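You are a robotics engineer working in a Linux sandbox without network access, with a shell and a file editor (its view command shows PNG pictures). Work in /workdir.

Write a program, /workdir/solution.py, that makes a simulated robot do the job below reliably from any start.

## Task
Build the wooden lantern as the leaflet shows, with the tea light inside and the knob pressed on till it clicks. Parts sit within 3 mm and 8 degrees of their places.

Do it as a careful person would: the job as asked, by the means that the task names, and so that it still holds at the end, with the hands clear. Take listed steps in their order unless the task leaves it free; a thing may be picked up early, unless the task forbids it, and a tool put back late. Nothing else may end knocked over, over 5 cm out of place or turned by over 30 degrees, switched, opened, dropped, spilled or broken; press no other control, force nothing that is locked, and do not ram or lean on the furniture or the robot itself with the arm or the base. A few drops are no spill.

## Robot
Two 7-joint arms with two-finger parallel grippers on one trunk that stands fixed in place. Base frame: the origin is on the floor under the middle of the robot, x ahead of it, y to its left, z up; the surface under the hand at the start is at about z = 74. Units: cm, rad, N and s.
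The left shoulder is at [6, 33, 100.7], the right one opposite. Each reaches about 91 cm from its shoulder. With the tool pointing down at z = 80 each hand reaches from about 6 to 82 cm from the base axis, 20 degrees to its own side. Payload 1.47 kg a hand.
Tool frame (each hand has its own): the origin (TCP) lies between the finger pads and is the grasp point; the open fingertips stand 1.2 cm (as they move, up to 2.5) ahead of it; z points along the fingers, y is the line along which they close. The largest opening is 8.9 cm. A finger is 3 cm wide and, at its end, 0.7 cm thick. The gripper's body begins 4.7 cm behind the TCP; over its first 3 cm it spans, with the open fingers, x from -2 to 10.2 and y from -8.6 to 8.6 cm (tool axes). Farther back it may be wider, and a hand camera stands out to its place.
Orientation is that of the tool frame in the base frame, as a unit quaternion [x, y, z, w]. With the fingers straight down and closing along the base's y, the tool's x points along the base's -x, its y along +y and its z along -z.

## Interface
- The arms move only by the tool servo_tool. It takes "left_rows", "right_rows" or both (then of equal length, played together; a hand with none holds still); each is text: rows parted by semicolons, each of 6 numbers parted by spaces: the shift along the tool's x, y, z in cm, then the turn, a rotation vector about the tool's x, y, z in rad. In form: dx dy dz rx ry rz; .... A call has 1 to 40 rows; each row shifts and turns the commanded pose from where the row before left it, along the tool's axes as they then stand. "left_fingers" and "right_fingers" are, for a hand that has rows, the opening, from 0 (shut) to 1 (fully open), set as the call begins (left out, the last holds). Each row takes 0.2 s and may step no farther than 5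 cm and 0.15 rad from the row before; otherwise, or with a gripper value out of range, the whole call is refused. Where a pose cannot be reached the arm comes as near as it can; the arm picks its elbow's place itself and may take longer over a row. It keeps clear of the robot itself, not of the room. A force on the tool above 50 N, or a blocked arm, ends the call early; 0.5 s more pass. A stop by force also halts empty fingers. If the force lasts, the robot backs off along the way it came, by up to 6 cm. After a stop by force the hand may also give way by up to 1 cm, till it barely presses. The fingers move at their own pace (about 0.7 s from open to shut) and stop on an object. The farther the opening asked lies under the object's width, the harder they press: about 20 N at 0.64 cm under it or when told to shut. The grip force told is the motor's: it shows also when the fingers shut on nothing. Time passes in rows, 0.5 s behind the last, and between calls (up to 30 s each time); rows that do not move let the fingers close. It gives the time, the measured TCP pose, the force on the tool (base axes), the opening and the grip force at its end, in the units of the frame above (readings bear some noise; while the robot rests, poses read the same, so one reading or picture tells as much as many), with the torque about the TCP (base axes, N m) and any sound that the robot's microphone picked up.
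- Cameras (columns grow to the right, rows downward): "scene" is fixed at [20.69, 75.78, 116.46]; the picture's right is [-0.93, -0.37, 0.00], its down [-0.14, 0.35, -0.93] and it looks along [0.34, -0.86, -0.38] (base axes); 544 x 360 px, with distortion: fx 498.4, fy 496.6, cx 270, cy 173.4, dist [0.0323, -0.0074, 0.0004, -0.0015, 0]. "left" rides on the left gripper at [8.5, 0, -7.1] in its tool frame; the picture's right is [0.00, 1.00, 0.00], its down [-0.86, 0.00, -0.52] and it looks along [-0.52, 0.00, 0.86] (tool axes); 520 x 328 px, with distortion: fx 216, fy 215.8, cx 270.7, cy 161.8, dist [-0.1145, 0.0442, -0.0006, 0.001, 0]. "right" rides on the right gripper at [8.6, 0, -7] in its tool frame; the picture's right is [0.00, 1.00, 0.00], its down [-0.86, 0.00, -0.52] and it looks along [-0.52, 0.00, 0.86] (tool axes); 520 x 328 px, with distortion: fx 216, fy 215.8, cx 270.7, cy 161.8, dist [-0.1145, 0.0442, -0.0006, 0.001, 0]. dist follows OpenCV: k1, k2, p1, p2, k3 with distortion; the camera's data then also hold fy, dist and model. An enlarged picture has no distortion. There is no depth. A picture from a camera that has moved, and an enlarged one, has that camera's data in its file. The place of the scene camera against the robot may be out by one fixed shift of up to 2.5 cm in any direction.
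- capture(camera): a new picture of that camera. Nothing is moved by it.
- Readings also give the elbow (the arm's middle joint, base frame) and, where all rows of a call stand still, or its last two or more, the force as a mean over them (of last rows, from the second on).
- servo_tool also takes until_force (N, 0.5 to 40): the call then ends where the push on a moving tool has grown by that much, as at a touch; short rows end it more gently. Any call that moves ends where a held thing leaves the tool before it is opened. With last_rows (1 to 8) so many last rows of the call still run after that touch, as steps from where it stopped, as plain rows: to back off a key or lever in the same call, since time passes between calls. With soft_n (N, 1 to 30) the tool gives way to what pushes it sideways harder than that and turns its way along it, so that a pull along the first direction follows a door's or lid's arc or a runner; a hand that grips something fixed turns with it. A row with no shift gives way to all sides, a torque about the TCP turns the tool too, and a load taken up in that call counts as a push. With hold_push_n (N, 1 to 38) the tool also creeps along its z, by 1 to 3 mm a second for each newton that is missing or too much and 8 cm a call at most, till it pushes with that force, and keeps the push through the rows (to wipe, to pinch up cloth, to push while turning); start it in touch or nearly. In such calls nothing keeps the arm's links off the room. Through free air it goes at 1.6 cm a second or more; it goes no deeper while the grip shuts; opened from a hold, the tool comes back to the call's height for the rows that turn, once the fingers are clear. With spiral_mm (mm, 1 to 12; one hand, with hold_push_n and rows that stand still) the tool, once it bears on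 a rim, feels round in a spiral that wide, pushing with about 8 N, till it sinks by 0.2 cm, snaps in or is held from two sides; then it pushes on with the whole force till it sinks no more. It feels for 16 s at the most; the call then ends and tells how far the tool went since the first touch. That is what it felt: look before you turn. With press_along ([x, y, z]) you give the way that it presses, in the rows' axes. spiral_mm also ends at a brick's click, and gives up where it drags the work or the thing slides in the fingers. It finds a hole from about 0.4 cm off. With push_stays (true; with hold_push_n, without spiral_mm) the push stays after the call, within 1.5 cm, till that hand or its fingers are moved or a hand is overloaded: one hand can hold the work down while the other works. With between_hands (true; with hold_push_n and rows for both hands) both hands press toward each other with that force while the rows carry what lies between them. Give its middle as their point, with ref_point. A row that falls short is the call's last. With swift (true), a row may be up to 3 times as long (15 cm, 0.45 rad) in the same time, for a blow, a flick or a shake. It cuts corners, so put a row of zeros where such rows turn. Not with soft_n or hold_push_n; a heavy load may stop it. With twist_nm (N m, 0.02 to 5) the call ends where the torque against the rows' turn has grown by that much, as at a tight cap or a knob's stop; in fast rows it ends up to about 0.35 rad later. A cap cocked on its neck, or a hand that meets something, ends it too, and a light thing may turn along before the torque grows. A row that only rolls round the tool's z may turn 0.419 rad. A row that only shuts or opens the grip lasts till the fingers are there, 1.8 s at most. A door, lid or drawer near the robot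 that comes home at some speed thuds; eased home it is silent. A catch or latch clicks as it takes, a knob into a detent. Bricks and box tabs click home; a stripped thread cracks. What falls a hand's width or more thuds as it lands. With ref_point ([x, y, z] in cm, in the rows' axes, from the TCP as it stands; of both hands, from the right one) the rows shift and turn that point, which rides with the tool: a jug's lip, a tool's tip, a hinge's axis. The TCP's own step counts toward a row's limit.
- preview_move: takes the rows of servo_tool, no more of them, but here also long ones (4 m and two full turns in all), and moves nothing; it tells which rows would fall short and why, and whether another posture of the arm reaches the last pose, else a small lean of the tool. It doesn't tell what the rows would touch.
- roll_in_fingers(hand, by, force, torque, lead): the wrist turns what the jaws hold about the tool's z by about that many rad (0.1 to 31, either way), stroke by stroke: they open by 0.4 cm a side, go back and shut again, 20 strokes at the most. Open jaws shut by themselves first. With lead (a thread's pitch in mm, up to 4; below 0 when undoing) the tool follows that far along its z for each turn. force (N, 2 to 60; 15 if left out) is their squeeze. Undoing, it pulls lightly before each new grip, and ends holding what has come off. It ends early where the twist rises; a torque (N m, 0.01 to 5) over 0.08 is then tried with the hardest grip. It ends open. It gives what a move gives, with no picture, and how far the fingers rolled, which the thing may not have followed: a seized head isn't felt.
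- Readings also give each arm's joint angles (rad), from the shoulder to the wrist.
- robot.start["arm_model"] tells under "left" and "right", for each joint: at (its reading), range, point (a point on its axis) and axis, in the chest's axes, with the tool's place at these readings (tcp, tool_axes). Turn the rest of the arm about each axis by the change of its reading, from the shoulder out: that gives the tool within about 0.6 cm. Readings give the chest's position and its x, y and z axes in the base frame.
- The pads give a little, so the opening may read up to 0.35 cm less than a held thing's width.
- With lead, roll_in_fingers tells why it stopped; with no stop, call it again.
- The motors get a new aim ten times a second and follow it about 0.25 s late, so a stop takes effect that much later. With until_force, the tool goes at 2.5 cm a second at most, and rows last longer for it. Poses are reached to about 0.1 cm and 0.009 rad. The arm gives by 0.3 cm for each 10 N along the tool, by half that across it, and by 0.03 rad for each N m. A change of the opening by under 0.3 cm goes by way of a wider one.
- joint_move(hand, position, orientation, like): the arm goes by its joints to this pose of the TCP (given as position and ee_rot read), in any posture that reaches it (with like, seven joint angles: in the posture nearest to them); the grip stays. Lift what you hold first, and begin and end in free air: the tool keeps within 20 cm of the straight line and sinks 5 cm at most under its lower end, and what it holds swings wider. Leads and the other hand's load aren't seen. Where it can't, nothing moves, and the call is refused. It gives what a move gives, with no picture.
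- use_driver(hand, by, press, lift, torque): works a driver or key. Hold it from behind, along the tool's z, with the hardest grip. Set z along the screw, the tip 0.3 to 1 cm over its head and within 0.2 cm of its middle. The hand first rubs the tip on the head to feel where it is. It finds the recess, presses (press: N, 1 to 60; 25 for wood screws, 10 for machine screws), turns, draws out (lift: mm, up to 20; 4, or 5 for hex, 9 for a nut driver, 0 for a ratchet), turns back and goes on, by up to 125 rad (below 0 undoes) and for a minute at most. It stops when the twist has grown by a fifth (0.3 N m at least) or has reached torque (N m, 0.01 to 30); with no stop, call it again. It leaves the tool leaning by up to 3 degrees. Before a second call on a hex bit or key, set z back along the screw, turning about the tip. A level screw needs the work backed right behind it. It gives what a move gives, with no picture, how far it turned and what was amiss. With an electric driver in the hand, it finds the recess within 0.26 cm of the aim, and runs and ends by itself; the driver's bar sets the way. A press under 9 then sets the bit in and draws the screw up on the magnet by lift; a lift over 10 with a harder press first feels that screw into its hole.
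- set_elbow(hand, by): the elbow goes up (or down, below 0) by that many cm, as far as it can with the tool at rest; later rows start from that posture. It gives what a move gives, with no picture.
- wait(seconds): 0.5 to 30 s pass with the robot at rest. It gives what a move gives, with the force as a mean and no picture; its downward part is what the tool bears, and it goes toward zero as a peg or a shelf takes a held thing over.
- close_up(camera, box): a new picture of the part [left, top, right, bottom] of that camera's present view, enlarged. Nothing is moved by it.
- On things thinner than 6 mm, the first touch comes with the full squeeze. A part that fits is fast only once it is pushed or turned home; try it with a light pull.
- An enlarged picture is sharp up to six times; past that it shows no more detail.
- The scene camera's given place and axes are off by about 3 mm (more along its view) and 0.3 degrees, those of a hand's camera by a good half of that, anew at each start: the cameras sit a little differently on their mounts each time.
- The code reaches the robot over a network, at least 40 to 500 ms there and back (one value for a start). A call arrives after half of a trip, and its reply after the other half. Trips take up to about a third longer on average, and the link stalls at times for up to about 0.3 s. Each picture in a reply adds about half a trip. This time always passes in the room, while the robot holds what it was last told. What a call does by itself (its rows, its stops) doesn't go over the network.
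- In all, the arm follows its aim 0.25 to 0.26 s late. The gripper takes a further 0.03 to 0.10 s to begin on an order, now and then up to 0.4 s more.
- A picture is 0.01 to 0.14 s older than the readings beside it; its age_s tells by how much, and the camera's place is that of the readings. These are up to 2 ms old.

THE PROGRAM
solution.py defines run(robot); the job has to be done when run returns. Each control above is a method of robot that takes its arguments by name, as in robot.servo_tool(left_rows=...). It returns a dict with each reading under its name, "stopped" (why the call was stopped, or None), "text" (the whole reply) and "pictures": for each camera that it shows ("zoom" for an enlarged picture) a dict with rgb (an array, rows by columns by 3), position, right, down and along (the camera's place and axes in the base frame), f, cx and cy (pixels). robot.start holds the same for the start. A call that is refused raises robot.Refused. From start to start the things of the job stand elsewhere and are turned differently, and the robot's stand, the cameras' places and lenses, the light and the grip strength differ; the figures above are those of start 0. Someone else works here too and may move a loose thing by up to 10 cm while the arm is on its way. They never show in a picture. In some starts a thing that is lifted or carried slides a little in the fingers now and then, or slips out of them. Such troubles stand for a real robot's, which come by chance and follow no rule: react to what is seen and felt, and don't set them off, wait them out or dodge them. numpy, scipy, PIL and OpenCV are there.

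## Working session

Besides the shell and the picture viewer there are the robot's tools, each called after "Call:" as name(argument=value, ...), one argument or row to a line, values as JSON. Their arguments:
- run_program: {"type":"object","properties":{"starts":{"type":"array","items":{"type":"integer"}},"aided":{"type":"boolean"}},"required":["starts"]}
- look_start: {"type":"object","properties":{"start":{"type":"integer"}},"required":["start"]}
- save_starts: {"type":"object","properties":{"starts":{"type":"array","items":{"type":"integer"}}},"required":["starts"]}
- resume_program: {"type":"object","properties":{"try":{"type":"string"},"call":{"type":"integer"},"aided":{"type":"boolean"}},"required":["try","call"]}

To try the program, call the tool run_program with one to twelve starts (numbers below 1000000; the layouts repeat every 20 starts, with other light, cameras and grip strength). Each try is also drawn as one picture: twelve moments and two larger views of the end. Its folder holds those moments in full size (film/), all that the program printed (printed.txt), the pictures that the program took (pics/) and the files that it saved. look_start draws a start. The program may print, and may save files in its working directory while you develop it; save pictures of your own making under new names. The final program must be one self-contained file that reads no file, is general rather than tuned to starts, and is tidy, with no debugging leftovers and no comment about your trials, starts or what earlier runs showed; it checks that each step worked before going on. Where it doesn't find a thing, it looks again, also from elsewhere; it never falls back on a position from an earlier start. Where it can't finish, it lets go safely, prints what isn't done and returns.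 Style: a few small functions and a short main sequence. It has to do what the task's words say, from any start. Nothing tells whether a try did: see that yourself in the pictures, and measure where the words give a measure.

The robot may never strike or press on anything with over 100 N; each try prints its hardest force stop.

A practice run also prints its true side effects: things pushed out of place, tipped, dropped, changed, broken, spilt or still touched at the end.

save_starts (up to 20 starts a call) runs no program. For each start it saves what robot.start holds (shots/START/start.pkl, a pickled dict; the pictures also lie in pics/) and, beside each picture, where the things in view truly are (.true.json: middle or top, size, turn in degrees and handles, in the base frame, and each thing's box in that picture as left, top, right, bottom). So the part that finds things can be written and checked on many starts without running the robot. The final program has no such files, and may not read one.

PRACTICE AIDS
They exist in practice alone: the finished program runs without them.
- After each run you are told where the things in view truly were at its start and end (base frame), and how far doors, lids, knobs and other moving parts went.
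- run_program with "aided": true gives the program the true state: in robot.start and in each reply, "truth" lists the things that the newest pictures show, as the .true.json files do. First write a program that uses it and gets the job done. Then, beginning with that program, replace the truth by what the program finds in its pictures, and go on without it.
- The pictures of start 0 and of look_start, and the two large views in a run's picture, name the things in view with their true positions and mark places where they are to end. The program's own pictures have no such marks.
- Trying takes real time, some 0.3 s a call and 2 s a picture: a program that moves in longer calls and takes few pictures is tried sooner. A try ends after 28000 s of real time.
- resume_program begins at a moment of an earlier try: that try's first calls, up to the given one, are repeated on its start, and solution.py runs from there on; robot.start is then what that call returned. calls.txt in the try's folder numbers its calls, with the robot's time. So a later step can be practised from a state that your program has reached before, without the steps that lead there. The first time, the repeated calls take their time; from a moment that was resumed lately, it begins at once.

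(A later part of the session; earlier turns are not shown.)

```bash
cd /workdir; cat src/1_geo.py src/2_vision.py
```

```text
"""Builds the wooden lantern: base, tea light, posts, panels, frame, roof, knob.

Every part has a model made of coloured convex solids. The models are fitted to the colour
edges in the hand cameras' pictures, and they serve to choose grasps that touch nothing else.
Poses are 4 x 4 matrices in the base frame, lengths are in cm.
"""
import collections
import contextlib
import functools
import itertools

import cv2
import numpy as np
from numpy.linalg import inv, norm
from scipy.ndimage import gaussian_filter1d, map_coordinates
from scipy.optimize import least_squares, linprog
from scipy.spatial import ConvexHull
from scipy.spatial.transform import Rotation

RANDOM = np.random.default_rng(0)


class Trouble(Exception):
    """A step did not work out."""


class Stuck(Trouble):
    """A part cannot be found or is hard to reach, and asking again at once will hardly change that."""


# ---------------------------------------------------------------- poses

def pose(shift=(0, 0, 0), turn=(0, 0, 0)):
    T = np.eye(4)
    T[:3, :3] = Rotation.from_rotvec(turn).as_matrix()
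    T[:3, 3] = shift
    return T


def screw(T):
    """Shift and rotation vector of a pose."""
    return np.r_[T[:3, 3], Rotation.from_matrix(T[:3, :3]).as_rotvec()]


def spin(degrees, axis=2):
    return pose(turn=np.radians(degrees) * np.eye(3)[axis])


def shifted(T, shift):
    return T + np.outer(np.append(shift, 0), (0, 0, 0, 1))


def raised(T, height):
    return shifted(T, (0, 0, height))


def apply(T, points):
    return np.asarray(points, float) @ T[:3, :3].T + T[:3, 3]


def pointing_down(at, yaw=0, lean=0):
    """Tool pose; with lean above 0 the fingers point away from the camera's side."""
    return pose(at) @ spin(yaw) @ spin(180 - lean, 1)


def yaw_of(T):
    return np.degrees(np.arctan2(T[1, 0], T[0, 0]))


def heading(T):
    """Split a tool pose into a yaw and the tilt that follows it."""
    x, y, z, w = Rotation.from_matrix((T @ spin(180, 1))[:3, :3]).as_quat()
    yaw = np.degrees(2 * np.arctan2(z, w))
    return yaw, screw(T @ spin(180, 1) @ spin(-yaw))[3:]


# ---------------------------------------------------------------- shapes

class Solid:
    """A convex body of one colour."""

    def __init__(self, colour, points, planes=None):
        self.colour, self.points = colour, np.array(points, float)
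        if planes is None:
            planes = np.unique(ConvexHull(self.points).equations.round(5), axis=0)
        self.planes, self.low, self.high = planes, self.points.min(axis=0), self.points.max(axis=0)

    def moved(self, T):
        normals = self.planes[:, :3] @ T[:3, :3].T
        return Solid(self.colour, apply(T, self.points), np.c_[normals, self.planes[:, 3] - normals @ T[:3, 3]])

    def distance(self, points):
        return (points @ self.planes[:, :3].T + self.planes[:, 3]).max(axis=-1)

    def hit(self, eye, rays, margin=0):
        """How far along each ray the body, grown by the margin, is met; infinite where it is missed."""
        slope = rays @ self.planes[:, :3].T + 1e-12
        reach = (margin - eye @ self.planes[:, :3].T - self.planes[:, 3]) / slope
        enter = np.where(slope < 0, reach, 0).max(axis=1)
        leave = np.where(slope > 0, reach, np.inf).min(axis=1)
        return np.where(enter < leave, enter, np.inf)


def box(colour, xs, ys, zs):
    return Solid(colour, list(itertools.product(xs, ys, zs)))


def square(colour, levels, at=(0, 0)):
    """Square body from (half width, height) pairs."""
    return Solid(colour, [(at[0] + i * r, at[1] + j * r, z) for r, z in levels for i, j in CORNERS])


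def turned(colour, levels):
    """Round body from (radius, height) pairs."""
    angles = np.radians(np.arange(0, 360, 15))
    return Solid(colour, [(r * np.cos(a), r * np.sin(a), z) for r, z in levels for a in angles])


CORNERS = [(1, 1), (1, -1), (-1, -1), (-1, 1)]
PITCH = 4.2
BASE_TOP, RECESS, POST, FRAME, TENON = 1.8, 0.6, 10.45, 1.2, 1.1
EAVE, BLOCK = 0.75, 5.2
HOLES = [(i * PITCH, j * PITCH) for i, j in CORNERS]

SHAPES = {
    'base': [square('blue', [(5.7, 0), (5.8, 0.12), (5.8, 1.72), (5.72, BASE_TOP)]),
             turned('wood', [(1.99, BASE_TOP), (1.99, BASE_TOP + 0.002)])]
    + [square('wood', [(0.52, BASE_TOP), (0.52, BASE_TOP + 0.002)], at) for at in HOLES],
    'tea light': [turned('white', [(1.82, 0), (1.9, 0.08), (1.9, 1.82), (1.82, 1.9)]),
                  turned('wood', [(0.3, 1.9), (0.48, 2.5), (0.06, 3.9)])],
    'post': [square('white', [(0.32, 0), (0.32, POST)], (0.58 * i, 0.58 * j)) for i, j in CORNERS]
    + [square('white', [(0.5, 0), (0.5, POST - 0.002)]),
       square('wood', [(0.35, -TENON), (0.5, 0.15 - TENON), (0.5, 0)]),
       square('wood', [(0.5, POST), (0.5, POST + TENON - 0.15), (0.35, POST + TENON)])],
    'panel': [Solid('pink', [(i * x, j * 0.2, z) for x, z in [(3.4, 0), (3.65, 0.25), (3.65, 10.35)]
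                             for i, j in CORNERS])],
    'frame': [square('white', [(5.7, 0), (5.8, 0.12), (5.8, 1.08), (5.7, FRAME)])]
    + [square('wood', [(r, -0.002), (r, FRAME + 0.002)], at) for r, at in zip([2.8] + 4 * [0.55], [(0, 0)] + HOLES)],
    'roof': [square('blue', [(5.3, EAVE), (5.3, 1.15), (1.65, 3.65)]),
             square('blue', [(1.5, 3.65), (1.5, BLOCK)]),
             square('wood', [(2.6, 0), (2.75, 0.15), (2.75, EAVE)]),
             turned('wood', [(0.4, BLOCK), (0.4, 6.05), (0.27, 6.2)])],
    'knob': [turned('red', [(0.9, 0.3), (1.24, 0.95), (1.24, 1.85), (0.95, 2.35), (0.35, 2.6)]),
             turned('red', [(0.9, 0), (0.9, 0.3)])],
}
HEART = [(0, 3.6), (1.9, 5.6), (2.15, 6.5), (1.8, 7.1), (1.1, 7.3)]
ROUND, REVERSIBLE = ('tea light', 'knob'), ('post', 'frame')
CUTOUTS = {'panel': Solid('', [(i * x, j, z) for x, z in HEART for i, j in CORNERS]),
           'frame': square('', [(2.8, -1), (2.8, 2)])}
BEHIND_PLUG = square('', [(3.3, 0), (3.3, 3.6)])
COLOURS = {'blue': (-0.22, 0.33, 0.22), 'white': (0.02, -0.04, 0.16), 'pink': (0.46, 0.06, 0.22),
           'red': (1.15, 0.13, 0.42), 'wood': (0.22, -0.34, 0.19)}


class Part:
    def __init__(self, kind, where, shape=None):
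        self.kind, self.pose, self.shape = kind, where, list(shape or SHAPES[kind])
        self.centre = (np.min([s.low for s in self.shape], 0) + np.max([s.high for s in self.shape], 0)) / 2
        self.doubted_at, self.put_off, self.moves, self.failures = np.zeros(3), 0, 0, []

    def solids(self, where=None):
        return [s.moved(self.pose if where is None else where) for s in self.shape]

    def points(self, where=None):
        return apply(self.pose if where is None else where, np.concatenate([s.points for s in self.shape]))

    def middle(self, where=None):
        return apply(self.pose if where is None else where, self.centre)

    def tipped(self, turn):
        """That turn, made about the part's middle."""
        return pose(self.centre) @ turn @ pose(-self.centre)


def fingertip(opening):
    """How far the fingertips stand ahead of the TCP; they swing on links of 5.5 cm."""
    return np.sqrt(5.5 ** 2 - (opening / 2 - 0.9) ** 2) - 3.0


@functools.cache
def gripper(opening):
    """The hand in its tool frame: pads, fingers, links, palm, body, camera and the block on its back."""
    tip, y = fingertip(opening), opening / 2
    finger = [box('dark', (-1.55, 1.55), (y, y + 0.72), (tip - 4.6, tip)),
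              box('dark', (-1.0, 1.0), (y, y + 1.45), (tip - 4.6, tip - 0.8)),
              Solid('dark', [(x, b, z) for x in (-1.7, 1.7) for b, z in
                             [(y, tip - 3.9), (y + 1.9, tip - 3.9), (y + 4.2, -4.7), (y + 4.2, -8), (1, -8)]])]
    return (finger + [s.moved(spin(180)) for s in finger]
            + [box('dark', (-2, 2), (-3.2, 3.2), (-7.7, -4.6)), box('dark', (-3.8, 3.8), (-5.2, 5.2), (-29.5, -7.7)),
               box('dark', (6.3, 10.4), (-2.5, 2.5), (-11, -4.7)), box('dark', (-6.3, -3), (-1.7, 1.7), (-11.7, -8))])


def skin(solids, spacing=0.4):
    """Points along the solids' edges and across their faces."""
    pairs = [pair for s in solids for pair in itertools.combinations(s.points, 2)]
    points = np.concatenate([np.linspace(a, b, int(norm(b - a) / min(2.25 * spacing, 0.9)) + 2) for a, b in pairs])
    return points[np.unique(np.round(points / spacing), axis=0, return_index=True)[1]]


@functools.cache
def hand_skin(opening):
    solids = gripper(opening)
    return np.r_[skin(solids[0:2] + solids[3:5]), skin([solids[2]] + solids[5:], 1.5)]


def within(obstacles, low, high):
    return [s for s in obstacles if (s.high > low).all() and (s.low < high).all()]


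def distances(points, obstacles):
    """Distance from each point to the obstacles, up to 3 cm."""
    least = np.full(len(points), 3.0)
    for s in within(obstacles, points.min(axis=0) - 3, points.max(axis=0) + 3):
        near = ((points > s.low - 3) & (points < s.high + 3)).all(axis=1)
        least[near] = np.minimum(least[near], s.distance(points[near]))
    return least


def headroom(points, obstacles, margin):
    """How far the points have to rise to pass over the obstacles by the margin."""
    near = within(obstacles, points.min(axis=0) - margin, points.max(axis=0) + (margin, margin, 100))
    return max([100 - s.hit(points + (0, 0, 100), np.array([0, 0, -1]), margin).min() for s in near] + [0])


# ---------------------------------------------------------------- seeing

FINE, WIDE = (0.7, 0.3, 0.12), (1.2, 0.6, 0.3, 0.12)
PAD_GREY = (32.3, 30.3, 28.0)


class View:
    """One picture of a hand camera."""

    def __init__(self, arm, picture):
        self.arm, self.picture, self.given = arm, picture, np.eye(4)
        self.given[:3] = np.c_[picture['right'], picture['down'], picture['along'], picture['position']]
        self.f, self.fy = picture['f'], picture.get('fy', picture['f'])
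        self.distortion = np.array(picture.get('dist', np.zeros(5)), float)
        self.hand = [s.moved(arm.pose) for s in gripper(arm.opening)[:6]]
        self.masks = {}

    def rgb(self):
        return np.minimum(self.picture['rgb'] * self.arm.gains, 255 * self.arm.gains.min()).astype(np.float32)

    @property
    def camera(self):
        return self.given @ self.arm.mount_error

    def project(self, points):
        x, y, z = np.moveaxis(apply(inv(self.camera), points), -1, 0)
        x, y = x / np.maximum(z, 0.5), y / np.maximum(z, 0.5)
        k1, k2, p1, p2, k3 = self.distortion
        r2 = np.minimum(x * x + y * y, 3.0)
        gain = 1 + r2 * (k1 + r2 * (k2 + r2 * k3))
        u = x * gain + 2 * p1 * x * y + p2 * (r2 + 2 * x * x)
        v = y * gain + 2 * p2 * x * y + p1 * (r2 + 2 * y * y)
        return np.stack([self.f * u + self.picture['cx'], self.fy * v + self.picture['cy']], -1)

    def rays(self, pixels):
        lens = np.array([[self.f, 0, self.picture['cx']], [0, self.fy, self.picture['cy']], [0, 0, 1]])
        flat = cv2.undistortPoints(np.float32(pixels).reshape(-1, 1, 2), lens, self.distortion)[:, 0]
        rays = np.c_[flat, np.ones(len(flat))] @ self.camera[:3, :3].T
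        return rays / norm(rays, axis=1, keepdims=True)

    def covers(self, pixels, margin=0):
        return ((pixels > margin) & (pixels < np.array(self.rgb.shape[1::-1]) - 1 - margin)).all(axis=-1)

    def white_balance(self):
        """Gains for the colour channels that undo the camera's cast, as the dark grey finger pads show it."""
        shares = np.array(list(itertools.product(np.linspace(-0.3, 0.3, 15), repeat=2)))
        pads = [self.hand[i].points for i in (0, 3)]
        pixels = self.project(np.concatenate([p.mean(axis=0) + shares @ (p[[1, 4]] - p[0]) for p in pads]))
        shown = [sample(np.float32(self.picture['rgb'][..., c]), pixels).mean() for c in range(3)]
        return np.divide(PAD_GREY, shown) ** 0.7

    def mask(self, colour):
        """How much each pixel has that colour, from 0 to 1."""
        if colour not in self.masks:
            r, g, b = np.moveaxis(cv2.GaussianBlur(self.rgb, (0, 0), 0.7) + 2, -1, 0)
            red, blue, spread = COLOURS[colour]
            off = np.hypot(np.log(r / g) - red, np.log(b / g) - blue) / spread
            lit = np.clip((np.maximum(r, b) - (55 if colour == 'white' else 22)) / 15, 0, 1)
            self.masks[colour] = np.clip(2.5 - 2 * off, 0, 1) * lit
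        return self.masks[colour]


def sample(image, pixels):
    return map_coordinates(image, [pixels[..., 1], pixels[..., 0]], order=1, mode='nearest')


def outline(view, solids, others):
    """Points on the colour edges of the solids that the view should show.

    Gives the points, their outward normals in the picture and the colours inside and outside.
    """
    points, normals, owners = [], [], []
    for index, solid in enumerate(solids):
        pixels = view.project(solid.points)
        ring = cv2.convexHull(pixels.astype(np.float32), returnPoints=False)[:, 0]
        sides = pixels[np.roll(ring, -1)] - pixels[ring]
        lengths = norm(sides, axis=1) + 1e-9
        ends = np.cumsum(lengths)
        along = np.arange(1.5, ends[-1], np.clip(ends[-1] / 120, 3, 9))
        side = np.searchsorted(ends, along)
        share = ((ends[side] - along) / lengths[side])[:, None]
        points.append(solid.points[ring[side]] * share + solid.points[np.roll(ring, -1)[side]] * (1 - share))
        normals.append(sides[side, ::-1] * (1, -1) / lengths[side, None])
        owners.append(np.full(len(side), index))
    points, normals, owners = (np.concatenate(a) for a in (points, normals, owners))
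    everything = solids + others + view.hand
    eye, rays = view.camera[:3, 3], points - view.camera[:3, 3]
    pixel = normals @ view.camera[:3, :2].T * (rays @ view.camera[:3, 2])[:, None] / view.f
    colours = np.array([s.colour for s in everything] + [''])
    first = []
    for step in (-0.7, 1.0, 3.0):
        depths = [s.hit(eye, rays + step * pixel) for s in everything] + [np.full(len(rays), 1e6)]
        first.append(np.argmin(depths, axis=0))
    inner, outer, beyond = (colours[i] for i in first)
    keep = ((first[0] == owners) & (outer != inner) & (outer == beyond) & (outer != 'dark')
            & ((inner != 'wood') | (outer != '')) & view.covers(view.project(points), 4))
    return points[keep], normals[keep], inner[keep], outer[keep]


def find_edges(view, solids, others, span):
    """Search up to span cm across the expected edges. Gives points, normals, found pixels and hits."""
    points, normals, inner, outer = outline(view, solids, others)
    expected = view.project(points)
    if not len(points):
        return points, normals, expected, np.zeros(0, bool)
    limit = max(2.5, span * view.f / np.median(norm(points - view.camera[:3, 3], axis=1)))
    steps = np.arange(-limit - 3, limit + 3, 0.5)
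    lines = expected[:, None] + normals[:, None] * steps[:, None]
    profile = np.zeros(lines.shape[:2])
    for colour in (set(inner) | set(outer)) - {'', 'wood'}:
        profile += sample(view.mask(colour), lines) * (1.0 * (inner == colour) - (outer == colour))[:, None]
    drop = -gaussian_filter1d(profile, 2.5, axis=1, order=1) * 6.3
    best = (drop * (1 - 0.5 * (steps / limit) ** 2) * (abs(steps) <= limit)).argmax(axis=1)
    found = expected + normals * steps[best, None]
    across = np.arange(-2.5, 2.6, 0.5)
    for _ in range(2):
        lines = found[:, None] + normals[:, None] * across[:, None]
        shades = np.stack([sample(view.rgb[..., c], lines) for c in range(3)], -1)
        contrast = shades[:, :2].mean(axis=1) - shades[:, -2:].mean(axis=1)
        slope = np.maximum(-(np.diff(shades, axis=1) * contrast[:, None]).sum(axis=2), 1e-6) ** 2
        found = found + normals * (slope @ (across[1:] - 0.25) / slope.sum(axis=1))[:, None]
    return points, normals, found, (drop[np.arange(len(best)), best] > 0.35) & view.covers(found, 2)


def misfit(view, edges, change=np.eye(4)):
    """Pixels by which the found edges lie off the model after that change of its pose."""
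    points, normals, found, hits = edges
    return ((view.project(apply(change, points[hits])) - found[hits]) * normals[hits]).sum(axis=1)


def agreement(views, solids, others):
    """Share of the expected edge points that the pictures bear out; the worst picture counts for half."""
    edges = [find_edges(view, solids, others, 0.1) for view in views]
    good = np.array([(abs(misfit(view, e)) < 1.0 + view.f / 800).sum() for view, e in zip(views, edges)])
    expected = np.array([len(e[0]) for e in edges])
    overall = good.sum() / max(expected.sum(), 15)
    return (overall + (good / np.maximum(expected, 1)).min(where=expected >= 15, initial=overall)) / 2


def fit(views, part, guess, slack, others, axes=None, spans=FINE):
    """Fit a part's pose to the views. Gives the pose and its agreement with them.

    Slack is how far the guess may be off, along and about the axes (if none: level ones through the part).
    """
    axes, change = pose(part.middle(guess)) if axes is None else axes, np.zeros(6)

    def changed(x):
        return axes @ pose(x[:3], x[3:]) @ inv(axes) @ guess

    for span in spans:
        where = changed(change)
        edges = [find_edges(view, part.solids(where), others, span) for view in views]

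        def residuals(x):
            moved = changed(x) @ inv(where)
            off = np.concatenate([misfit(view, e, moved) for view, e in zip(views, edges)]) / max(0.5, 4 * span)
            return np.r_[np.sign(off) * np.sqrt(np.log1p(off ** 2)), 2 * x / slack]

        change = least_squares(residuals, change, x_scale=np.array(slack), max_nfev=15).x
    return changed(change), agreement(views, part.solids(changed(change)), others)


def best_fit(views, part, guesses, slack, others):
    return max((fit(views, part, T, slack, others, spans=WIDE) for T in guesses), key=lambda found: found[1])


def calibrate(arm, views, base, others):
    """Find the error of the camera's mount, and the base's pose, from several views of the base."""
    x = np.zeros(12)
    for span in (1.2, 0.6, 0.25, 0.12, 0.1):
        where = base.pose @ pose(x[6:9], x[9:])
        arm.mount_error = pose(x[:3], x[3:6])
        edges = [find_edges(view, base.solids(where), others, span) for view in views]

        def residuals(x):
            arm.mount_error = pose(x[:3], x[3:6])
            moved = base.pose @ pose(x[6:9], x[9:]) @ inv(where)
            off = np.concatenate([misfit(view, e, moved) for view, e in zip(views, edges)]) / max(0.5, 6 * span)
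            return np.r_[np.sign(off) * np.sqrt(np.log1p(off ** 2)), x[:3] / 0.1, x[3:6] / 0.001]

        x = least_squares(residuals, x, x_scale=np.tile([1, 1, 1, 0.03, 0.03, 0.03], 2), max_nfev=20).x
    arm.mount_error, where = pose(x[:3], x[3:6]), base.pose @ pose(x[6:9], x[9:])
    return where, agreement(views, base.solids(where), others)


CELL = 0.2
GRID = np.stack(np.meshgrid(np.arange(10, 100, CELL), np.arange(-75, 65, CELL), indexing='ij'), -1)


def colour_map(views, colour, height):
    """Top view: the share of the pictures that show the colour at each place at that height."""
    total, count = 0, 0.3
    for view in views:
        pixels = view.project(np.dstack([GRID, np.full(GRID.shape[:2], height)])).astype(np.float32)
        clear = cv2.erode((view.rgb.max(axis=2) > 52).astype(np.float32), np.ones((3, 3)))
        clear[int(0.9 * len(clear)):] = 0
        total += cv2.remap(view.mask(colour) * clear, pixels, None, cv2.INTER_LINEAR)
        count += cv2.remap(clear, pixels, None, cv2.INTER_LINEAR)
    return total / count


def cells(points):
    """Outline of the points in sixteenths of a map's cells."""
    return cv2.convexHull(np.int32(points[:, ::-1] / CELL * 16))


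def footprint(solids):
    """Two averaging kernels: the solids' painted top view, and the rim around it."""
    half = int(max(abs(s.points[:, :2]).max() for s in solids) / CELL) + 8
    inside = np.zeros((2 * half + 1, 2 * half + 1), np.uint8)
    for s in sorted(solids, key=lambda s: s.points[:, 2].max()):
        painted = s.colour != 'wood' or np.ptp(s.points[:, 2]) > 0.1
        cv2.fillConvexPoly(inside, cells(s.points[:, :2] + half * CELL), int(painted), shift=4)
    away = cv2.distanceTransform(1 - inside, cv2.DIST_L2, 5) * CELL
    rim = (away > 0.3) & (away < 1.3)
    return np.float32(inside / inside.sum()), np.float32(rim / rim.sum())


def spot(views, solids, height, yaws, taken=()):
    """The likeliest place of an upright shape in the pictures, as a pose on the floor, or None."""
    own = colour_map(views, solids[0].colour, height)
    rim_value = 0.4 * colour_map(views, 'wood', height) - 0.6 * own
    scores = []
    for yaw in yaws:
        inside, rim = footprint([s.moved(spin(yaw)) for s in solids])
        scores.append(cv2.filter2D(own, -1, inside) + cv2.filter2D(rim_value, -1, rim))
    best = np.max(scores, axis=0)
    for solid in taken:
        best[cv2.fillConvexPoly(np.zeros(best.shape), cells(solid.points[:, :2] - GRID[0, 0]), 1, shift=4) > 0] = -1
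    cell = np.unravel_index(best.argmax(), best.shape)
    return pose(np.r_[GRID[cell], 0]) @ spin(yaws[np.argmax(scores, axis=0)[cell]]) if best[cell] > 0.3 else None


class Clues:
    """What some pictures say about where a stray part may lie among the known things."""

    def __init__(self, views, part, others):
        self.views, self.part, self.maps = views, part, []
        colour = part.shape[0].colour
        for view in views:
            rows, columns = view.rgb.shape[:2]
            rays, eye = view.rays(np.dstack(np.meshgrid(range(1, columns, 3), range(1, rows, 3)))), view.camera[:3, 3]
            depths = [np.full(len(rays), 500)] + [s.hit(eye, rays) for s in others + view.hand]
            alike = np.array([False] + [s.colour == colour for s in others + view.hand])[np.argmin(depths, axis=0)]
            depth, explained = (cv2.resize(np.float32(a).reshape((rows + 1) // 3, -1), (columns, rows), interpolation=0)
                                for a in (np.min(depths, axis=0), alike))
            self.maps.append((np.minimum(2 * view.mask(colour) - 1, 1 - cv2.dilate(explained, np.ones((5, 5)))), depth))

    def backing(self, points):
        """From -1 to 1: how far the pictures show the part's colour at the points; 0 where they are hidden."""
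        total = 0
        for view, (colour, depth) in zip(self.views, self.maps):
            pixels = view.project(points)
            covered = view.covers(pixels)
            u, v = np.moveaxis(np.int32(pixels * covered[..., None] + 0.5), -1, 0)
            total += colour[v, u] * covered * (norm(points - view.camera[:3, 3], axis=-1) < depth[v, u] + 0.4)
        return total / len(self.views)

    def probes(self, count):
        """Points in and around the part, weighted by whether they should show its colour."""
        painted = [s for s in self.part.shape if s.colour == self.part.shape[0].colour]
        corners = np.concatenate([s.points for s in painted])
        grown = np.minimum(np.ptp(corners, axis=0), 1.2)
        points = RANDOM.uniform(corners.min(axis=0) - grown, corners.max(axis=0) + grown, (30 * count, 3))
        points = points[BEHIND_PLUG.distance(points) > 0] if self.part.kind == 'roof' else points
        away = distances(points, painted)
        inside, outside = points[away < 0][:2 * count], points[away > 0.4][:count]
        signs = np.sign(CUTOUTS[self.part.kind].distance(inside)) if self.part.kind in CUTOUTS else np.ones(len(inside))
        return np.r_[inside, outside], np.r_[signs / len(inside), np.full(count, -0.5 / count)]

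    def rate(self, poses):
        points, weights = self.probes(400)
        return np.array([self.backing(apply(T, points)) @ weights for T in poses])

    def tumble(self, places, tilt, axes):
        """Let tilted copies of the part tumble about the axes, from those places toward the best backed poses."""
        points, weights = self.probes(35)
        places = places[np.argsort(-self.backing(places))[:240]]
        turns = Rotation.from_rotvec(RANDOM.uniform(-np.pi, np.pi, places.shape) * axes).as_matrix()
        turns = turns @ spin(tilt, 0)[:3, :3]
        for scale in np.geomspace(1, 0.08, 16):
            sizes = scale * np.linspace(0, 1, 14)[:, None, None] * RANDOM.normal(size=(2, 14, len(places), 3))
            places = places + 2 * sizes[0]
            turns = Rotation.from_rotvec(0.7 * sizes[1].reshape(-1, 3) * axes).as_matrix().reshape(14, -1, 3, 3) @ turns
            scores = self.backing((points - self.part.centre) @ turns.swapaxes(2, 3) + places[:, :, None]) @ weights
            kept = np.argsort(-scores.max(axis=0))[:int(0.85 * scores.shape[1])]
            places, turns = (a[scores.argmax(axis=0)[kept], kept] for a in (places, turns))
        return [pose(at, Rotation.from_matrix(R).as_rotvec()) @ pose(-self.part.centre) for at, R in zip(places, turns)]
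```

```bash
cd /workdir; cat src/3_arm.py src/4_bench.py
```

```text
# ---------------------------------------------------------------- moving

OPEN, UPPER_ARM, FOREARM = 8.9, 29.8, 35.1
CAMERA = pose((8.5, 0, -7.1)) @ spin(-31.2, 1) @ spin(90)
WRIST_BALL = 7.5 * Rotation.create_group('I').apply((0, 0.6, 0.8))
Posture = collections.namedtuple('Posture', 'wrist length bearing twist bend roll')


class Arm:
    """One arm with its hand and camera.

    It keeps track of the commanded pose (aim), of the part in its fingers (load) and of that part's pose there (held).
    """

    def __init__(self, robot, side):
        self.robot, self.side, self.reading = robot, side, robot.start
        self.sign = 1 if side == 'left' else -1
        self.shoulder = np.add(robot.start['chest position'], robot.start['arm_model'][side]['point'][1])
        self.rest = pointing_down((34, 40 * self.sign, 110), 150 * self.sign)
        self.aim, self.mount_error, self.gains = self.pose, np.eye(4), np.ones(3)
        self.wall, self.knocks, self.heard = -np.inf, [], ''
        self.load, self.held, self.width = None, None, None

    def read(self, name):
        return np.array(self.reading[f'{self.side}_{name}'])

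    @property
    def pose(self):
        return pose(self.read('position'), Rotation.from_quat(self.read('ee_rot')).as_rotvec())

    @property
    def opening(self):
        return float(self.read('gripper_width'))

    def posture(self, T):
        """The wrist's place and the joints' rough angles (degrees) for a tool pose, with the elbow up."""
        fingers, neck = T[:3, 2], T[:3, 3] - 24.7 * T[:3, 2] - self.shoulder
        wrist = neck
        for _ in range(3):
            length, bearing = norm(wrist), np.arctan2(wrist[1], wrist[0])
            fold = np.arccos(min((FOREARM ** 2 + length ** 2 - UPPER_ARM ** 2) / (2 * FOREARM * length), 1))
            pitch = np.arcsin(wrist[2] / length) - fold - 0.22
            c, s, cp, sp = np.cos(bearing), np.sin(bearing), np.cos(pitch), np.sin(pitch)
            ahead, aside, up = np.array([(c * cp, s * cp, sp), (-s, c, 0), (-c * sp, -s * sp, cp)])
            twist = np.arctan(-(fingers @ aside) * (fingers @ up) / ((fingers @ up) ** 2 + 0.05))
            x, y = (np.cos(twist) * aside + np.sin(twist) * up) @ T[:3, :2]
            roll = np.arctan2(x, -y)
            wrist = neck - 7.6 * T[:3, :2] @ (np.cos(roll), np.sin(roll))
        bend = np.arctan2(np.copysign(np.hypot(fingers @ up, fingers @ aside), -fingers @ up), fingers @ ahead)
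        twist = np.arctan2(abs(fingers @ aside), abs(fingers @ up) + 0.3)
        return Posture(wrist + self.shoulder, norm(wrist), *np.degrees((bearing, twist, bend, roll)))

    def strain(self, T):
        """Cost of a pose: above 10 where the arm can hardly take it, nears the wall or has run into something."""
        p = self.posture(T)
        excess = (p.length - 61.5, 24 - p.length, -self.sign * p.bearing - 50, p.twist - 45, 12 - p.bend,
                  abs(p.roll) - 138, self.wall + 12 - min(T[1, 3] - 4, p.wrist[1]))
        knocks = sum(norm(T[:3, 3] - place) < 10 for place in self.knocks)
        return np.maximum(excess, 0) ** 2 @ (2, 0.33, 0.2, 0.03, 0.1, 0.025, 3) + 50 * knocks

    def within_reach(self, T):
        inward = np.r_[self.shoulder[:2] - T[:2, 3], 0]
        for _ in range(60):
            if self.posture(T).length < 63.8:
                break
            T = shifted(T, 0.5 * inward / norm(inward))
        return T

    def body(self, T, opening=OPEN):
        """Points on the hand and the wrist at a tool pose."""
        return np.r_[apply(T, hand_skin(opening)), self.posture(T).wrist + WRIST_BALL]

    def winding(self, T):
        """Yaw of the tool, counted so that turning between two poses never passes the last joint's end stop."""
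        p = self.posture(T)
        middle = 180 + p.bearing + (self.sign * np.degrees(self.read('joint angles')[6]) if T is self.aim else p.roll)
        return middle + (heading(T)[0] - middle + 180) % 360 - 180

    def call(self, control, **arguments):
        """Make a call that moves the arm. Tells why it was stopped, and notices when the load is lost."""
        self.reading = control(**arguments)
        self.heard += str(self.reading.get('heard') or '')
        if any(word in str(self.reading['stopped']) for word in ('limit', 'blocked')):
            self.knocks.append(self.pose[:3, 3])
        if self.load:
            self.load.pose = self.pose @ self.held
            if self.opening < max(0.4 * self.width, self.width - 0.8):
                kind, self.load, self.aim = self.load.kind, None, self.pose
                raise Trouble(f'the {kind} slipped out of the fingers')
        return self.reading['stopped']

    def play(self, poses, opening=None, **options):
        """Pass through the poses, one row each. Tells whether the move was stopped."""
        for start in range(0, len(poses), 40):
            chain = [self.aim] + poses[start:start + 40]
            rows = [screw(inv(a) @ b) for a, b in zip(chain, chain[1:])]
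            options[self.side + '_rows'] = ';'.join(' '.join(f'{v:.5f}' for v in row) for row in rows)
            if opening is not None:
                options[self.side + '_fingers'] = opening / OPEN
            stopped, self.aim = self.call(self.robot.servo_tool, **options), chain[-1]
            if stopped:
                line = [a @ pose(k * r[:3], k * r[3:]) for a, r in zip(chain, rows) for k in np.linspace(0, 1, 9)]
                nearest = min(line, key=lambda T: norm(T[:3, 3] - self.pose[:3, 3]))
                self.aim = nearest if "row's line" in stopped else self.pose
                return True
        return False

    def line(self, goal, step, start=None):
        """Poses on the straight way to the goal."""
        start = self.aim if start is None else start
        way = screw(inv(start) @ goal)
        count = int(max(norm(way[:3]) / step, norm(way[3:]) / 0.13)) + 1
        return [start @ pose(way[:3] * k, way[3:] * k) for k in np.arange(1, count + 1) / count]

    def move(self, goal, step=3.0, opening=None, **options):
        return self.play(self.line(goal, step), opening, **options)

    def grip(self, opening):
        self.play([self.aim], opening)

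    def trim(self, share):
        """In free air, draw the believed aim toward the measured pose."""
        off = share * screw(inv(self.aim) @ self.pose)
        self.aim = self.aim @ pose(off[:3], off[3:])

    def glide(self, poses, opening=None, **options):
        """Move through free air."""
        if self.play(poses, opening, **options):
            raise Trouble(f'the {self.side} arm was stopped on its way: ' + self.reading['stopped'])

    def lags(self):
        off = screw(inv(self.aim) @ self.pose)
        return norm(off[:3]) > 0.9 or norm(off[3:]) > 0.05

    def swing(self, goal):
        """Go to a pose high above the bench by the joints, and end with the elbow up."""
        p = self.posture(goal)
        like = np.radians([-self.sign * p.bearing, 0, 0, 100, 0, p.bend, self.sign * p.roll])
        try:
            stopped = self.call(self.robot.joint_move, hand=self.side, position=goal[:3, 3].tolist(),
                                orientation=Rotation.from_matrix(goal[:3, :3]).as_quat().tolist(), like=like.tolist())
        except self.robot.Refused:
            return False
        self.aim = self.pose
        return not stopped

    def rise(self, level):
        if self.aim[2, 3] < level:
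            self.glide(self.line(self.within_reach(raised(self.aim, level - self.aim[2, 3])), 3.0))

    def route(self, goal, obstacles):
        """Waypoints from above the aim to above the goal, just high enough for the hand and its load."""
        ends = np.array([np.r_[T[:3, 3], self.winding(T), heading(T)[1]] for T in (self.aim, goal)])
        count = int(abs((ends[1] - ends[0]) / (3, 3, 3, 7, 0.1, 0.1, 0.1)).max()) + 2
        way = [pose(x[:3], x[4:]) @ pointing_down((0, 0, 0), x[3]) for x in np.linspace(*ends, count)]
        load = skin(self.load.solids(self.held), 1.0) if self.load else np.zeros((0, 3))
        heights = [T[2, 3] + headroom(np.r_[self.body(T), apply(T, load)], obstacles, 2.5 if self.load else 3.5)
                   for T in map(self.within_reach, way)]
        return [self.within_reach(raised(T, min(max(heights[:i + 2]), max(heights[max(i - 1, 0):])) - T[2, 3]))
                for i, T in enumerate(way)]

    def cross(self, goal, obstacles, opening):
        """Follow the route. Where the wrist turns over on it, go back the same way, as nothing else undoes that."""
        poses, pace = [self.aim], 2.5 if self.load else 4.5
        for waypoint in self.route(goal, obstacles):
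            poses += self.line(waypoint, pace, poses[-1])
        self.glide(poses[1:], opening)
        if abs(self.read('joint angles')[4]) > 2.3:
            self.glide(poses[-2::-1])
            raise Trouble(f'the {self.side} wrist cannot turn that way')

    def travel(self, goal, obstacles, opening=None):
        """Rise, cross over the obstacles while turning, and come down gently on the goal."""
        if len(self.knocks) > 2:
            raise Stuck(f'the {self.side} arm keeps running into something')
        self.cross(goal, obstacles, opening)
        if abs(self.read('joint angles')[2]) > 1.1 or self.lags():
            self.rise(112 if self.load else 106)
            self.swing(self.aim)
            self.cross(goal, obstacles, opening)
        if norm(goal - self.aim) > 0.01 and not self.lags():
            self.glide(self.line(goal, 0.5), until_force=8)
        if self.lags():
            self.aim = self.pose
            raise Trouble(f'the {self.side} arm does not get to where it should')
        self.trim(0.3)

    def settle(self, goal, point, tolerance):
        """Nudge the tool until a point that rides on it is at its place for the goal. Tells whether it touched."""
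        for attempt in range(10):
            nudge = 0.03 * (attempt > 0) * np.array([np.cos(2.4 * attempt), np.sin(2.4 * attempt), 0])
            if self.move(shifted(goal, nudge), 0.4, until_force=6) or norm(self.read('wrist_force')) > 4:
                return True
            self.trim(0.3)
            if (abs(apply(self.pose, point) - apply(goal, point)) < tolerance).all():
                break
        return False

    def view(self, points=None):
        """A picture; where points are given, one enlarged to just hold them."""
        if points is None:
            return View(self, self.robot.capture(camera=self.side)['pictures'][self.side])
        whole = View(self, self.robot.start['pictures'][self.side])
        whole.given = self.pose @ CAMERA
        pixels, size = whole.project(points), np.array(whole.rgb.shape[1::-1])
        low, high = np.clip([pixels.min(axis=0) - 10, pixels.max(axis=0) + 10], 0, size)
        half = size / 2 * np.clip(((high - low) / size).max(), 1 / 6, 1)
        middle = np.clip((low + high) / 2, half, size - half)
        frame = [int(v) for v in np.r_[middle - half, middle + half]]
        return View(self, self.robot.close_up(camera=self.side, box=frame)['pictures']['zoom'])


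def looking_at(point, distance, yaw, tilt, aside=0):
    """Tool pose whose camera sees the point from that far, tilted from the vertical and turned aside."""
    tool = pointing_down((0, 0, 0), yaw, tilt - 31.2)
    sight = apply(tool @ CAMERA @ spin(aside, 1), (0, 0, distance))
    return pose(np.asarray(point) - sight) @ tool


def look(arm, point, distance, obstacles, yaw, tilt, aside=0):
    """Bring the open hand to a clear, easy pose near the wished one, from which it sees the point."""
    choices = []
    for turn, lean, back in itertools.product(range(-180, 180, 20), (0, 12, -12, 24, -24, -40, -55), (0, 5, 10)):
        T = looking_at(point, distance + back, yaw + turn, tilt + lean, aside)
        choices.append((abs(turn) / 25 + abs(lean) / 8 + back / 3 + 2 * arm.strain(T), T))
    best, lowest = None, np.inf
    for cost, T in sorted(choices, key=lambda choice: choice[0]):
        if cost < lowest:
            cost += 10 * (3 - distances(arm.body(T), obstacles).min())
            best, lowest = (T, cost) if cost < lowest else (best, lowest)
    arm.travel(best, obstacles, OPEN)


def park(arm, obstacles):
    if norm(arm.aim[:3, 3] - arm.rest[:3, 3]) > 2:
        arm.rise(105)
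        if not arm.swing(arm.rest):
            arm.travel(arm.rest, obstacles)


# ---------------------------------------------------------------- finding things

TABLE, BOARD, HALF_BENCH = 74.0, 0.9, 67
SURVEY = {'right': [(38, -35), (60, -38), (45, -12)], 'left': [(65, 2), (48, 27)]}
MAP_LEVELS = {'base': 1.8, 'roof': 1.2, 'frame': 1.0, 'tea light': 1.4, 'knob': 1.0, 'panel': 10.2}
PANEL_RACK, POST_RACK, SLOTS = (4, 17.5, 0), (4, 29.5, 0), (-6, -2, 2, 6)
RACKS = [box('wood', (-7.6, 7.6), (-4.9, 4.9), (0, 1.4)).moved(pose(PANEL_RACK)),
         box('wood', (-9.5, 9.5), (-1.8, 1.8), (0, 1.2)).moved(pose(POST_RACK))]
RACKED = ([('panel', pose(PANEL_RACK) @ pose((x, 0, 0)) @ spin(90)) for x in SLOTS]
          + [('post', pose(POST_RACK) @ pose((x, 0, 1.2))) for x in (-7.5, -2.5, 2.5, 7.5)])
LEAFLET = Solid('white', [(x, y, z) for y in (-21, 21) for x, z in ((0, 0), (13.4, 26.5), (19.3, 0))])
ROUGH = (0.8, 0.8, 0.5, 0.15, 0.15, 0.15)
ASLANT = (1.5, 1.5, 0.03, 0.002, 0.002, 0.1)
FLAT = (0.3, 0.3, 0.015, 0.002, 0.002, 0.04)
FALLEN = {'tea light': [90], 'post': [90], 'panel': [90], 'roof': [134]}
LOOKALIKES = {'base': [spin(90), spin(180), spin(270)], 'post': [spin(30), spin(60)], 'panel': [spin(180, 1)],
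              'tea light': [pose((0, 0, -2)) @ spin(180, 1)],
              'knob': [spin(180, 1)] + [spin(a) @ spin(b, 1) for a in range(0, 360, 60) for b in (45, 90, 135)]}
NEARBY = np.array([pose((x, y, 0)) @ spin(yaw) for x in (0, -2, 2) for y in (0, -2, 2) for yaw in (0, -18, 18)])


class Bench:
    """The two arms, and what is known of the things before them."""

    def __init__(self, robot):
        self.robot, self.arms = robot, [Arm(robot, 'right'), Arm(robot, 'left')]
        self.fixtures = [box('', (15, 120), (-80, 80), (TABLE - 9, TABLE))]
        self.arm, self.parts, self.lantern, self.board = self.arms[0], [], None, None
        self.built, self.upset = {}, False
        self.standpoints = itertools.cycle([(0, 0), (3, -6), (-3, 6)])

    def around(self, *but):
        return self.fixtures + [s for part in self.parts if part not in but for s in part.solids()]

    def fasten(self, part, seat):
        """Count the part as a piece of the lantern."""
        self.parts.remove(part)
        self.built[part] = seat
        self.lantern.shape += part.solids(seat)

    def loosen(self, part):
        """Count a piece of the lantern as a part of its own again. Gives its seat."""
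        seat = self.built.pop(part)
        part.pose, part.put_off = self.lantern.pose @ seat, 0
        self.parts.append(part)
        self.lantern.shape = SHAPES['base'] + [s for piece, T in self.built.items() for s in piece.solids(T)]
        return seat

    def on_lantern(self, part):
        """Whether a loose part lies on the base or reaches over it."""
        if part is self.lantern:
            return False
        return abs(apply(inv(self.lantern.pose) @ part.pose, skin(part.shape, 1.0))[:, :2]).max(axis=1).min() < 5.6

    def use(self, arm):
        """Get the other arm out of this one's way."""
        park(self.arms[1 - self.arms.index(arm)], self.around())
        self.arm = arm
        return arm

    def arm_for(self, point):
        """Choose the arm that is to look at a place."""
        def bother(arm):
            x, y, _ = point - arm.shoulder
            across = -arm.sign * np.degrees(np.arctan2(y, x))
            return max(abs(np.hypot(x, y) - 43) - 13, 0) + max(across - 40, 0) / 2 + 4 * (arm is not self.arm)

        return self.use(min(self.arms, key=bother))

    def survey(self):
        """Pictures of the whole bench from above, each time from somewhere else."""
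        views, (ahead, aside) = [], next(self.standpoints)
        for arm in self.arms:
            for x, y in SURVEY[self.use(arm).side]:
                arm.travel(looking_at((x + ahead, y + aside, TABLE), 43, 180, 8), self.around(), OPEN)
                views.append(arm.view())
            arm.gains = np.mean([view.white_balance() for view in views if view.arm is arm], axis=0)
        return views


def find_first(views, name, shape, yaws, taken=()):
    """The likeliest pose of an upright shape on the board."""
    where = spot(views, shape, TABLE + BOARD + MAP_LEVELS[name], yaws, taken)
    if where is None:
        raise Trouble(f'no {name} is to be seen')
    return raised(where, TABLE + BOARD)


def find_board(bench, views):
    """Enter the board with its racks and the parts in them, and the wall at the bench's right end."""
    panels = [s.moved(pose((x, 0, 0)) @ spin(90)) for x in SLOTS for s in SHAPES['panel']]
    guess = find_first(views, 'panel', panels, range(-45, 50, 5)) @ pose(np.negative(PANEL_RACK))
    kit = Part('kit', guess, [s.moved(T) for kind, T in RACKED for s in SHAPES[kind]] + RACKS)
    bench.board, score = fit(views, kit, guess, FLAT, [], spans=WIDE)
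    if score < 0.15:
        raise Trouble('no racks are to be seen')
    bench.parts += [Part(kind, bench.board @ T) for kind, T in RACKED]
    bench.fixtures += [s.moved(bench.board) for s in RACKS + [box('', (-15, 15), (-36, 36), (-BOARD, 0))]]
    for arm in bench.arms:
        arm.wall = bench.board[1, 3] - HALF_BENCH


def find_leaflet(bench, views):
    """Enter the leaflet, which the hands must not knock over."""
    foot = spot(views, [box('white', (0, 2), (-21, 21), (0, 1))], TABLE + 1, range(-25, 30, 5))
    if foot is not None:
        leaflet = Part('leaflet', raised(foot, TABLE), [LEAFLET])
        where, _ = best_fit(views, leaflet, [leaflet.pose @ pose((0, y, 0)) for y in range(-12, 13, 2)], ASLANT, [])
        bench.fixtures.append(LEAFLET.moved(where @ pose((-0.3, 0, 0))))


def map_bench(bench):
    """Take a survey, and enter all parts, the board and the leaflet roughly."""
    views, bench.parts, bench.fixtures = bench.survey(), [], bench.fixtures[:1]
    find_board(bench, views)
    find_leaflet(bench, views)
    for kind in ('base', 'roof', 'frame', 'tea light', 'knob'):
        yaws, taken = range(0, 5 if kind in ROUND else 90, 5), [s for s in bench.around() if s.colour]
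        bench.parts.append(Part(kind, find_first(views, kind, SHAPES[kind], yaws, taken)))
    bench.lantern = next(part for part in bench.parts if part.kind == 'base')


def calibrate_on_base(bench, arm):
    base, views = bench.lantern, []
    for yaw, tilt, aside in ((90, 40, 0), (130, 5, 28), (180, 40, 0), (230, 5, -28), (270, 35, 0), (180, 0, 0)):
        look(arm, apply(base.pose, (0, 0, BASE_TOP)), 25, bench.around(), yaw * arm.sign, tilt, aside)
        views.append(arm.view(base.points()))
    where, score = calibrate(arm, views, base, bench.around(base))
    if score < 0.55:
        arm.mount_error = np.eye(4)
        raise Trouble('the base was not where the survey showed it')
    base.pose, bench.board[2, 3] = where, where[2, 3]


def prepare(bench):
    """Learn where things lie, and how the cameras sit on the hands."""
    for _ in range(4):
        try:
            map_bench(bench)
            for arm in reversed(bench.arms):
                calibrate_on_base(bench, bench.use(arm))
            return
        except (Trouble, bench.robot.Refused) as trouble:
            print('Looking again:', trouble)
    raise Trouble('the kit could not be made out')


def framing(part, margin=1.0):
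    """Points that a picture of the part should hold."""
    points = part.points()
    return list(itertools.product(*zip(points.min(axis=0) - margin, points.max(axis=0) + margin)))


def lookalikes(part, where):
    """The pose, and others in which the part has nearly the same outline."""
    return [where] + [where @ part.tipped(turn) for turn in LOOKALIKES.get(part.kind, [])]


def settled(part, fixtures):
    """The pose in which the part rests on the fixtures, if that is close to the pose that it seems to have."""
    points, middle, limits = apply(part.pose, skin(part.shape, 0.15)), part.middle(), np.array((0.5, 0.14, 0.14))
    rises = np.array([100 - s.hit(points + (0, 0, 100), np.array([0, 0, -1])) for s in fixtures])
    rise = rises.max(axis=0, where=rises < 0.7, initial=-9)
    x, y, _ = (points - middle).T
    lowest = linprog((1, 0, 0), -np.c_[np.ones(len(x)), y, -x], -rise, bounds=np.c_[-limits, limits])
    if not lowest.success or (abs(lowest.x) > 0.99 * limits).any():
        return part.pose
    return raised(pose(middle, (*lowest.x[1:], 0)) @ pose(-middle) @ part.pose, lowest.x[0])


def refit_lantern(bench, views, or_base=False):
    """Fit the lantern, flat on the board and near its last pose. Tells whether it fits, as a whole or by its base."""
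    lantern, others = bench.lantern, bench.around(bench.lantern)
    last = pose((*lantern.pose[:2, 3], bench.board[2, 3])) @ spin(yaw_of(lantern.pose))
    where, score = best_fit(views, lantern, [last], ASLANT, others)
    for enough in (0.75, 0.65):
        if score < enough:
            where, score = best_fit(views, lantern, last @ NEARBY, ASLANT, others)
            last = where
    if score < 0.6 and or_base:
        pieces = lantern.solids(where)[len(SHAPES['base']):]
        where, score = best_fit(views, Part('base', where), where @ NEARBY, ASLANT, others + pieces)
    lantern.pose = where if score > 0.5 else lantern.pose
    return score > 0.5


def examine(bench, part):
    """Fit the part's pose to two close pictures. Tells whether the part is there."""
    views, point = [], np.append(part.middle()[:2], (part.middle()[2] + part.points()[:, 2].max()) / 2)
    arm = bench.arm_for(point)
    for yaw, tilt in ((90 * arm.sign, 35), (180, 15)):
        look(arm, point, 22, bench.around(), yaw, tilt)
        views.append(arm.view(framing(part)))
    if part is bench.lantern:
        return refit_lantern(bench, views, or_base=True)
    guesses = lookalikes(part, part.pose) if part.kind == 'knob' else [part.pose]
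    where, score = best_fit(views, part, guesses, ROUGH, bench.around(part))
    if score < 0.6:
        return False
    part.pose = where
    if bench.on_lantern(part):
        where, score = fit(views, bench.lantern, bench.lantern.pose, FLAT, bench.around(bench.lantern))
        bench.lantern.pose = where if score > 0.6 else bench.lantern.pose
    else:
        part.pose = settled(part, bench.fixtures)
    if part.kind in ROUND:
        part.pose = part.pose @ spin(np.degrees(np.arctan2(part.pose[2, 1], part.pose[2, 0])))
    return True


def identify(views, part, others, near):
    """The pose, in any attitude, that best explains what the pictures show of the part near a place."""
    clues, guesses = Clues(views, part, others), []
    places = RANDOM.uniform((-17, -17, TABLE), (17, 17, TABLE + 20), (150000, 3)) + np.append(near[:2], 0)
    level = [(tilt, (0, 0, 1), 2) for tilt in [0] + FALLEN.get(part.kind, [])]
    for tilt, axes, count in level + [(0, (1, 1, 1), 6)] * (part.kind != 'base'):
        distinct = []
        for T in clues.tumble(places, tilt, axes):
            if all(norm(part.middle(T) - part.middle(U)) + 3 * norm((T - U)[:3, 2]) > 1.5 for U in distinct):
                distinct.append(T)
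        guesses += distinct[:count]
    spans = WIDE if part.kind in ('base', 'frame', 'roof') else FINE
    guesses = [T for guess in guesses for T in lookalikes(part, guess)]
    poses, scores = zip(*[fit(views, part, T, ROUGH, others, spans=spans) for T in guesses])
    merits = np.add(scores, 2 * clues.rate(poses)) + [0.05 * T[2, 2] for T in poses]
    return poses[merits.argmax()], scores[merits.argmax()]


def search(bench, part, near):
    """Look for the part from all around a place. Tells whether it was found."""
    arm, others, views = bench.arm_for(near), bench.around(part), []
    for yaw, tilt in ((70, 35), (140, 20), (220, 20), (290, 35)):
        look(arm, (*near[:2], TABLE + 3), 32, others, yaw * arm.sign, tilt)
        views.append(arm.view())
    where, score = identify(views, part, others, near)
    if score > 0.4:
        part.pose = where
    return score > 0.4 and examine(bench, part)


def stray_places(bench, part):
    """Places on the whole bench that show the part's colour with no known thing to account for it."""
    clues, grid, places = Clues(bench.survey(), part, bench.around(part)), GRID[::2, ::2], []
    layers = [clues.backing(np.dstack([grid, np.full(grid.shape[:2], TABLE + z)])) for z in (0.3, 1.2, 2.5, 5)]
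    on_bench = (grid > (bench.board[0, 3] - 18, bench.arm.wall + 8)).all(axis=2)
    strength = cv2.GaussianBlur(np.max(layers, axis=0), (0, 0), 1.2) * on_bench
    for _ in range(4 + 2 * part.put_off):
        promise = strength - norm(grid - part.middle()[:2], axis=2) / 100
        cell = np.unravel_index(np.where(strength > 0.2, promise, -9).argmax(), strength.shape)
        if strength[cell] > 0.2:
            places.append(np.append(grid[cell], TABLE))
            strength[norm(grid - grid[cell], axis=2) < 12] = 0
    return places


def locate(bench, part):
    """Measure where the part is; if it is not where it should be, search near there and then everywhere."""
    last = part.pose
    if examine(bench, part) or search(bench, part, part.middle()):
        return
    part.pose = last
    if not any(search(bench, part, place) for place in stray_places(bench, part)):
        part.pose = last
        raise Stuck(f'the {part.kind} is not to be found')
```

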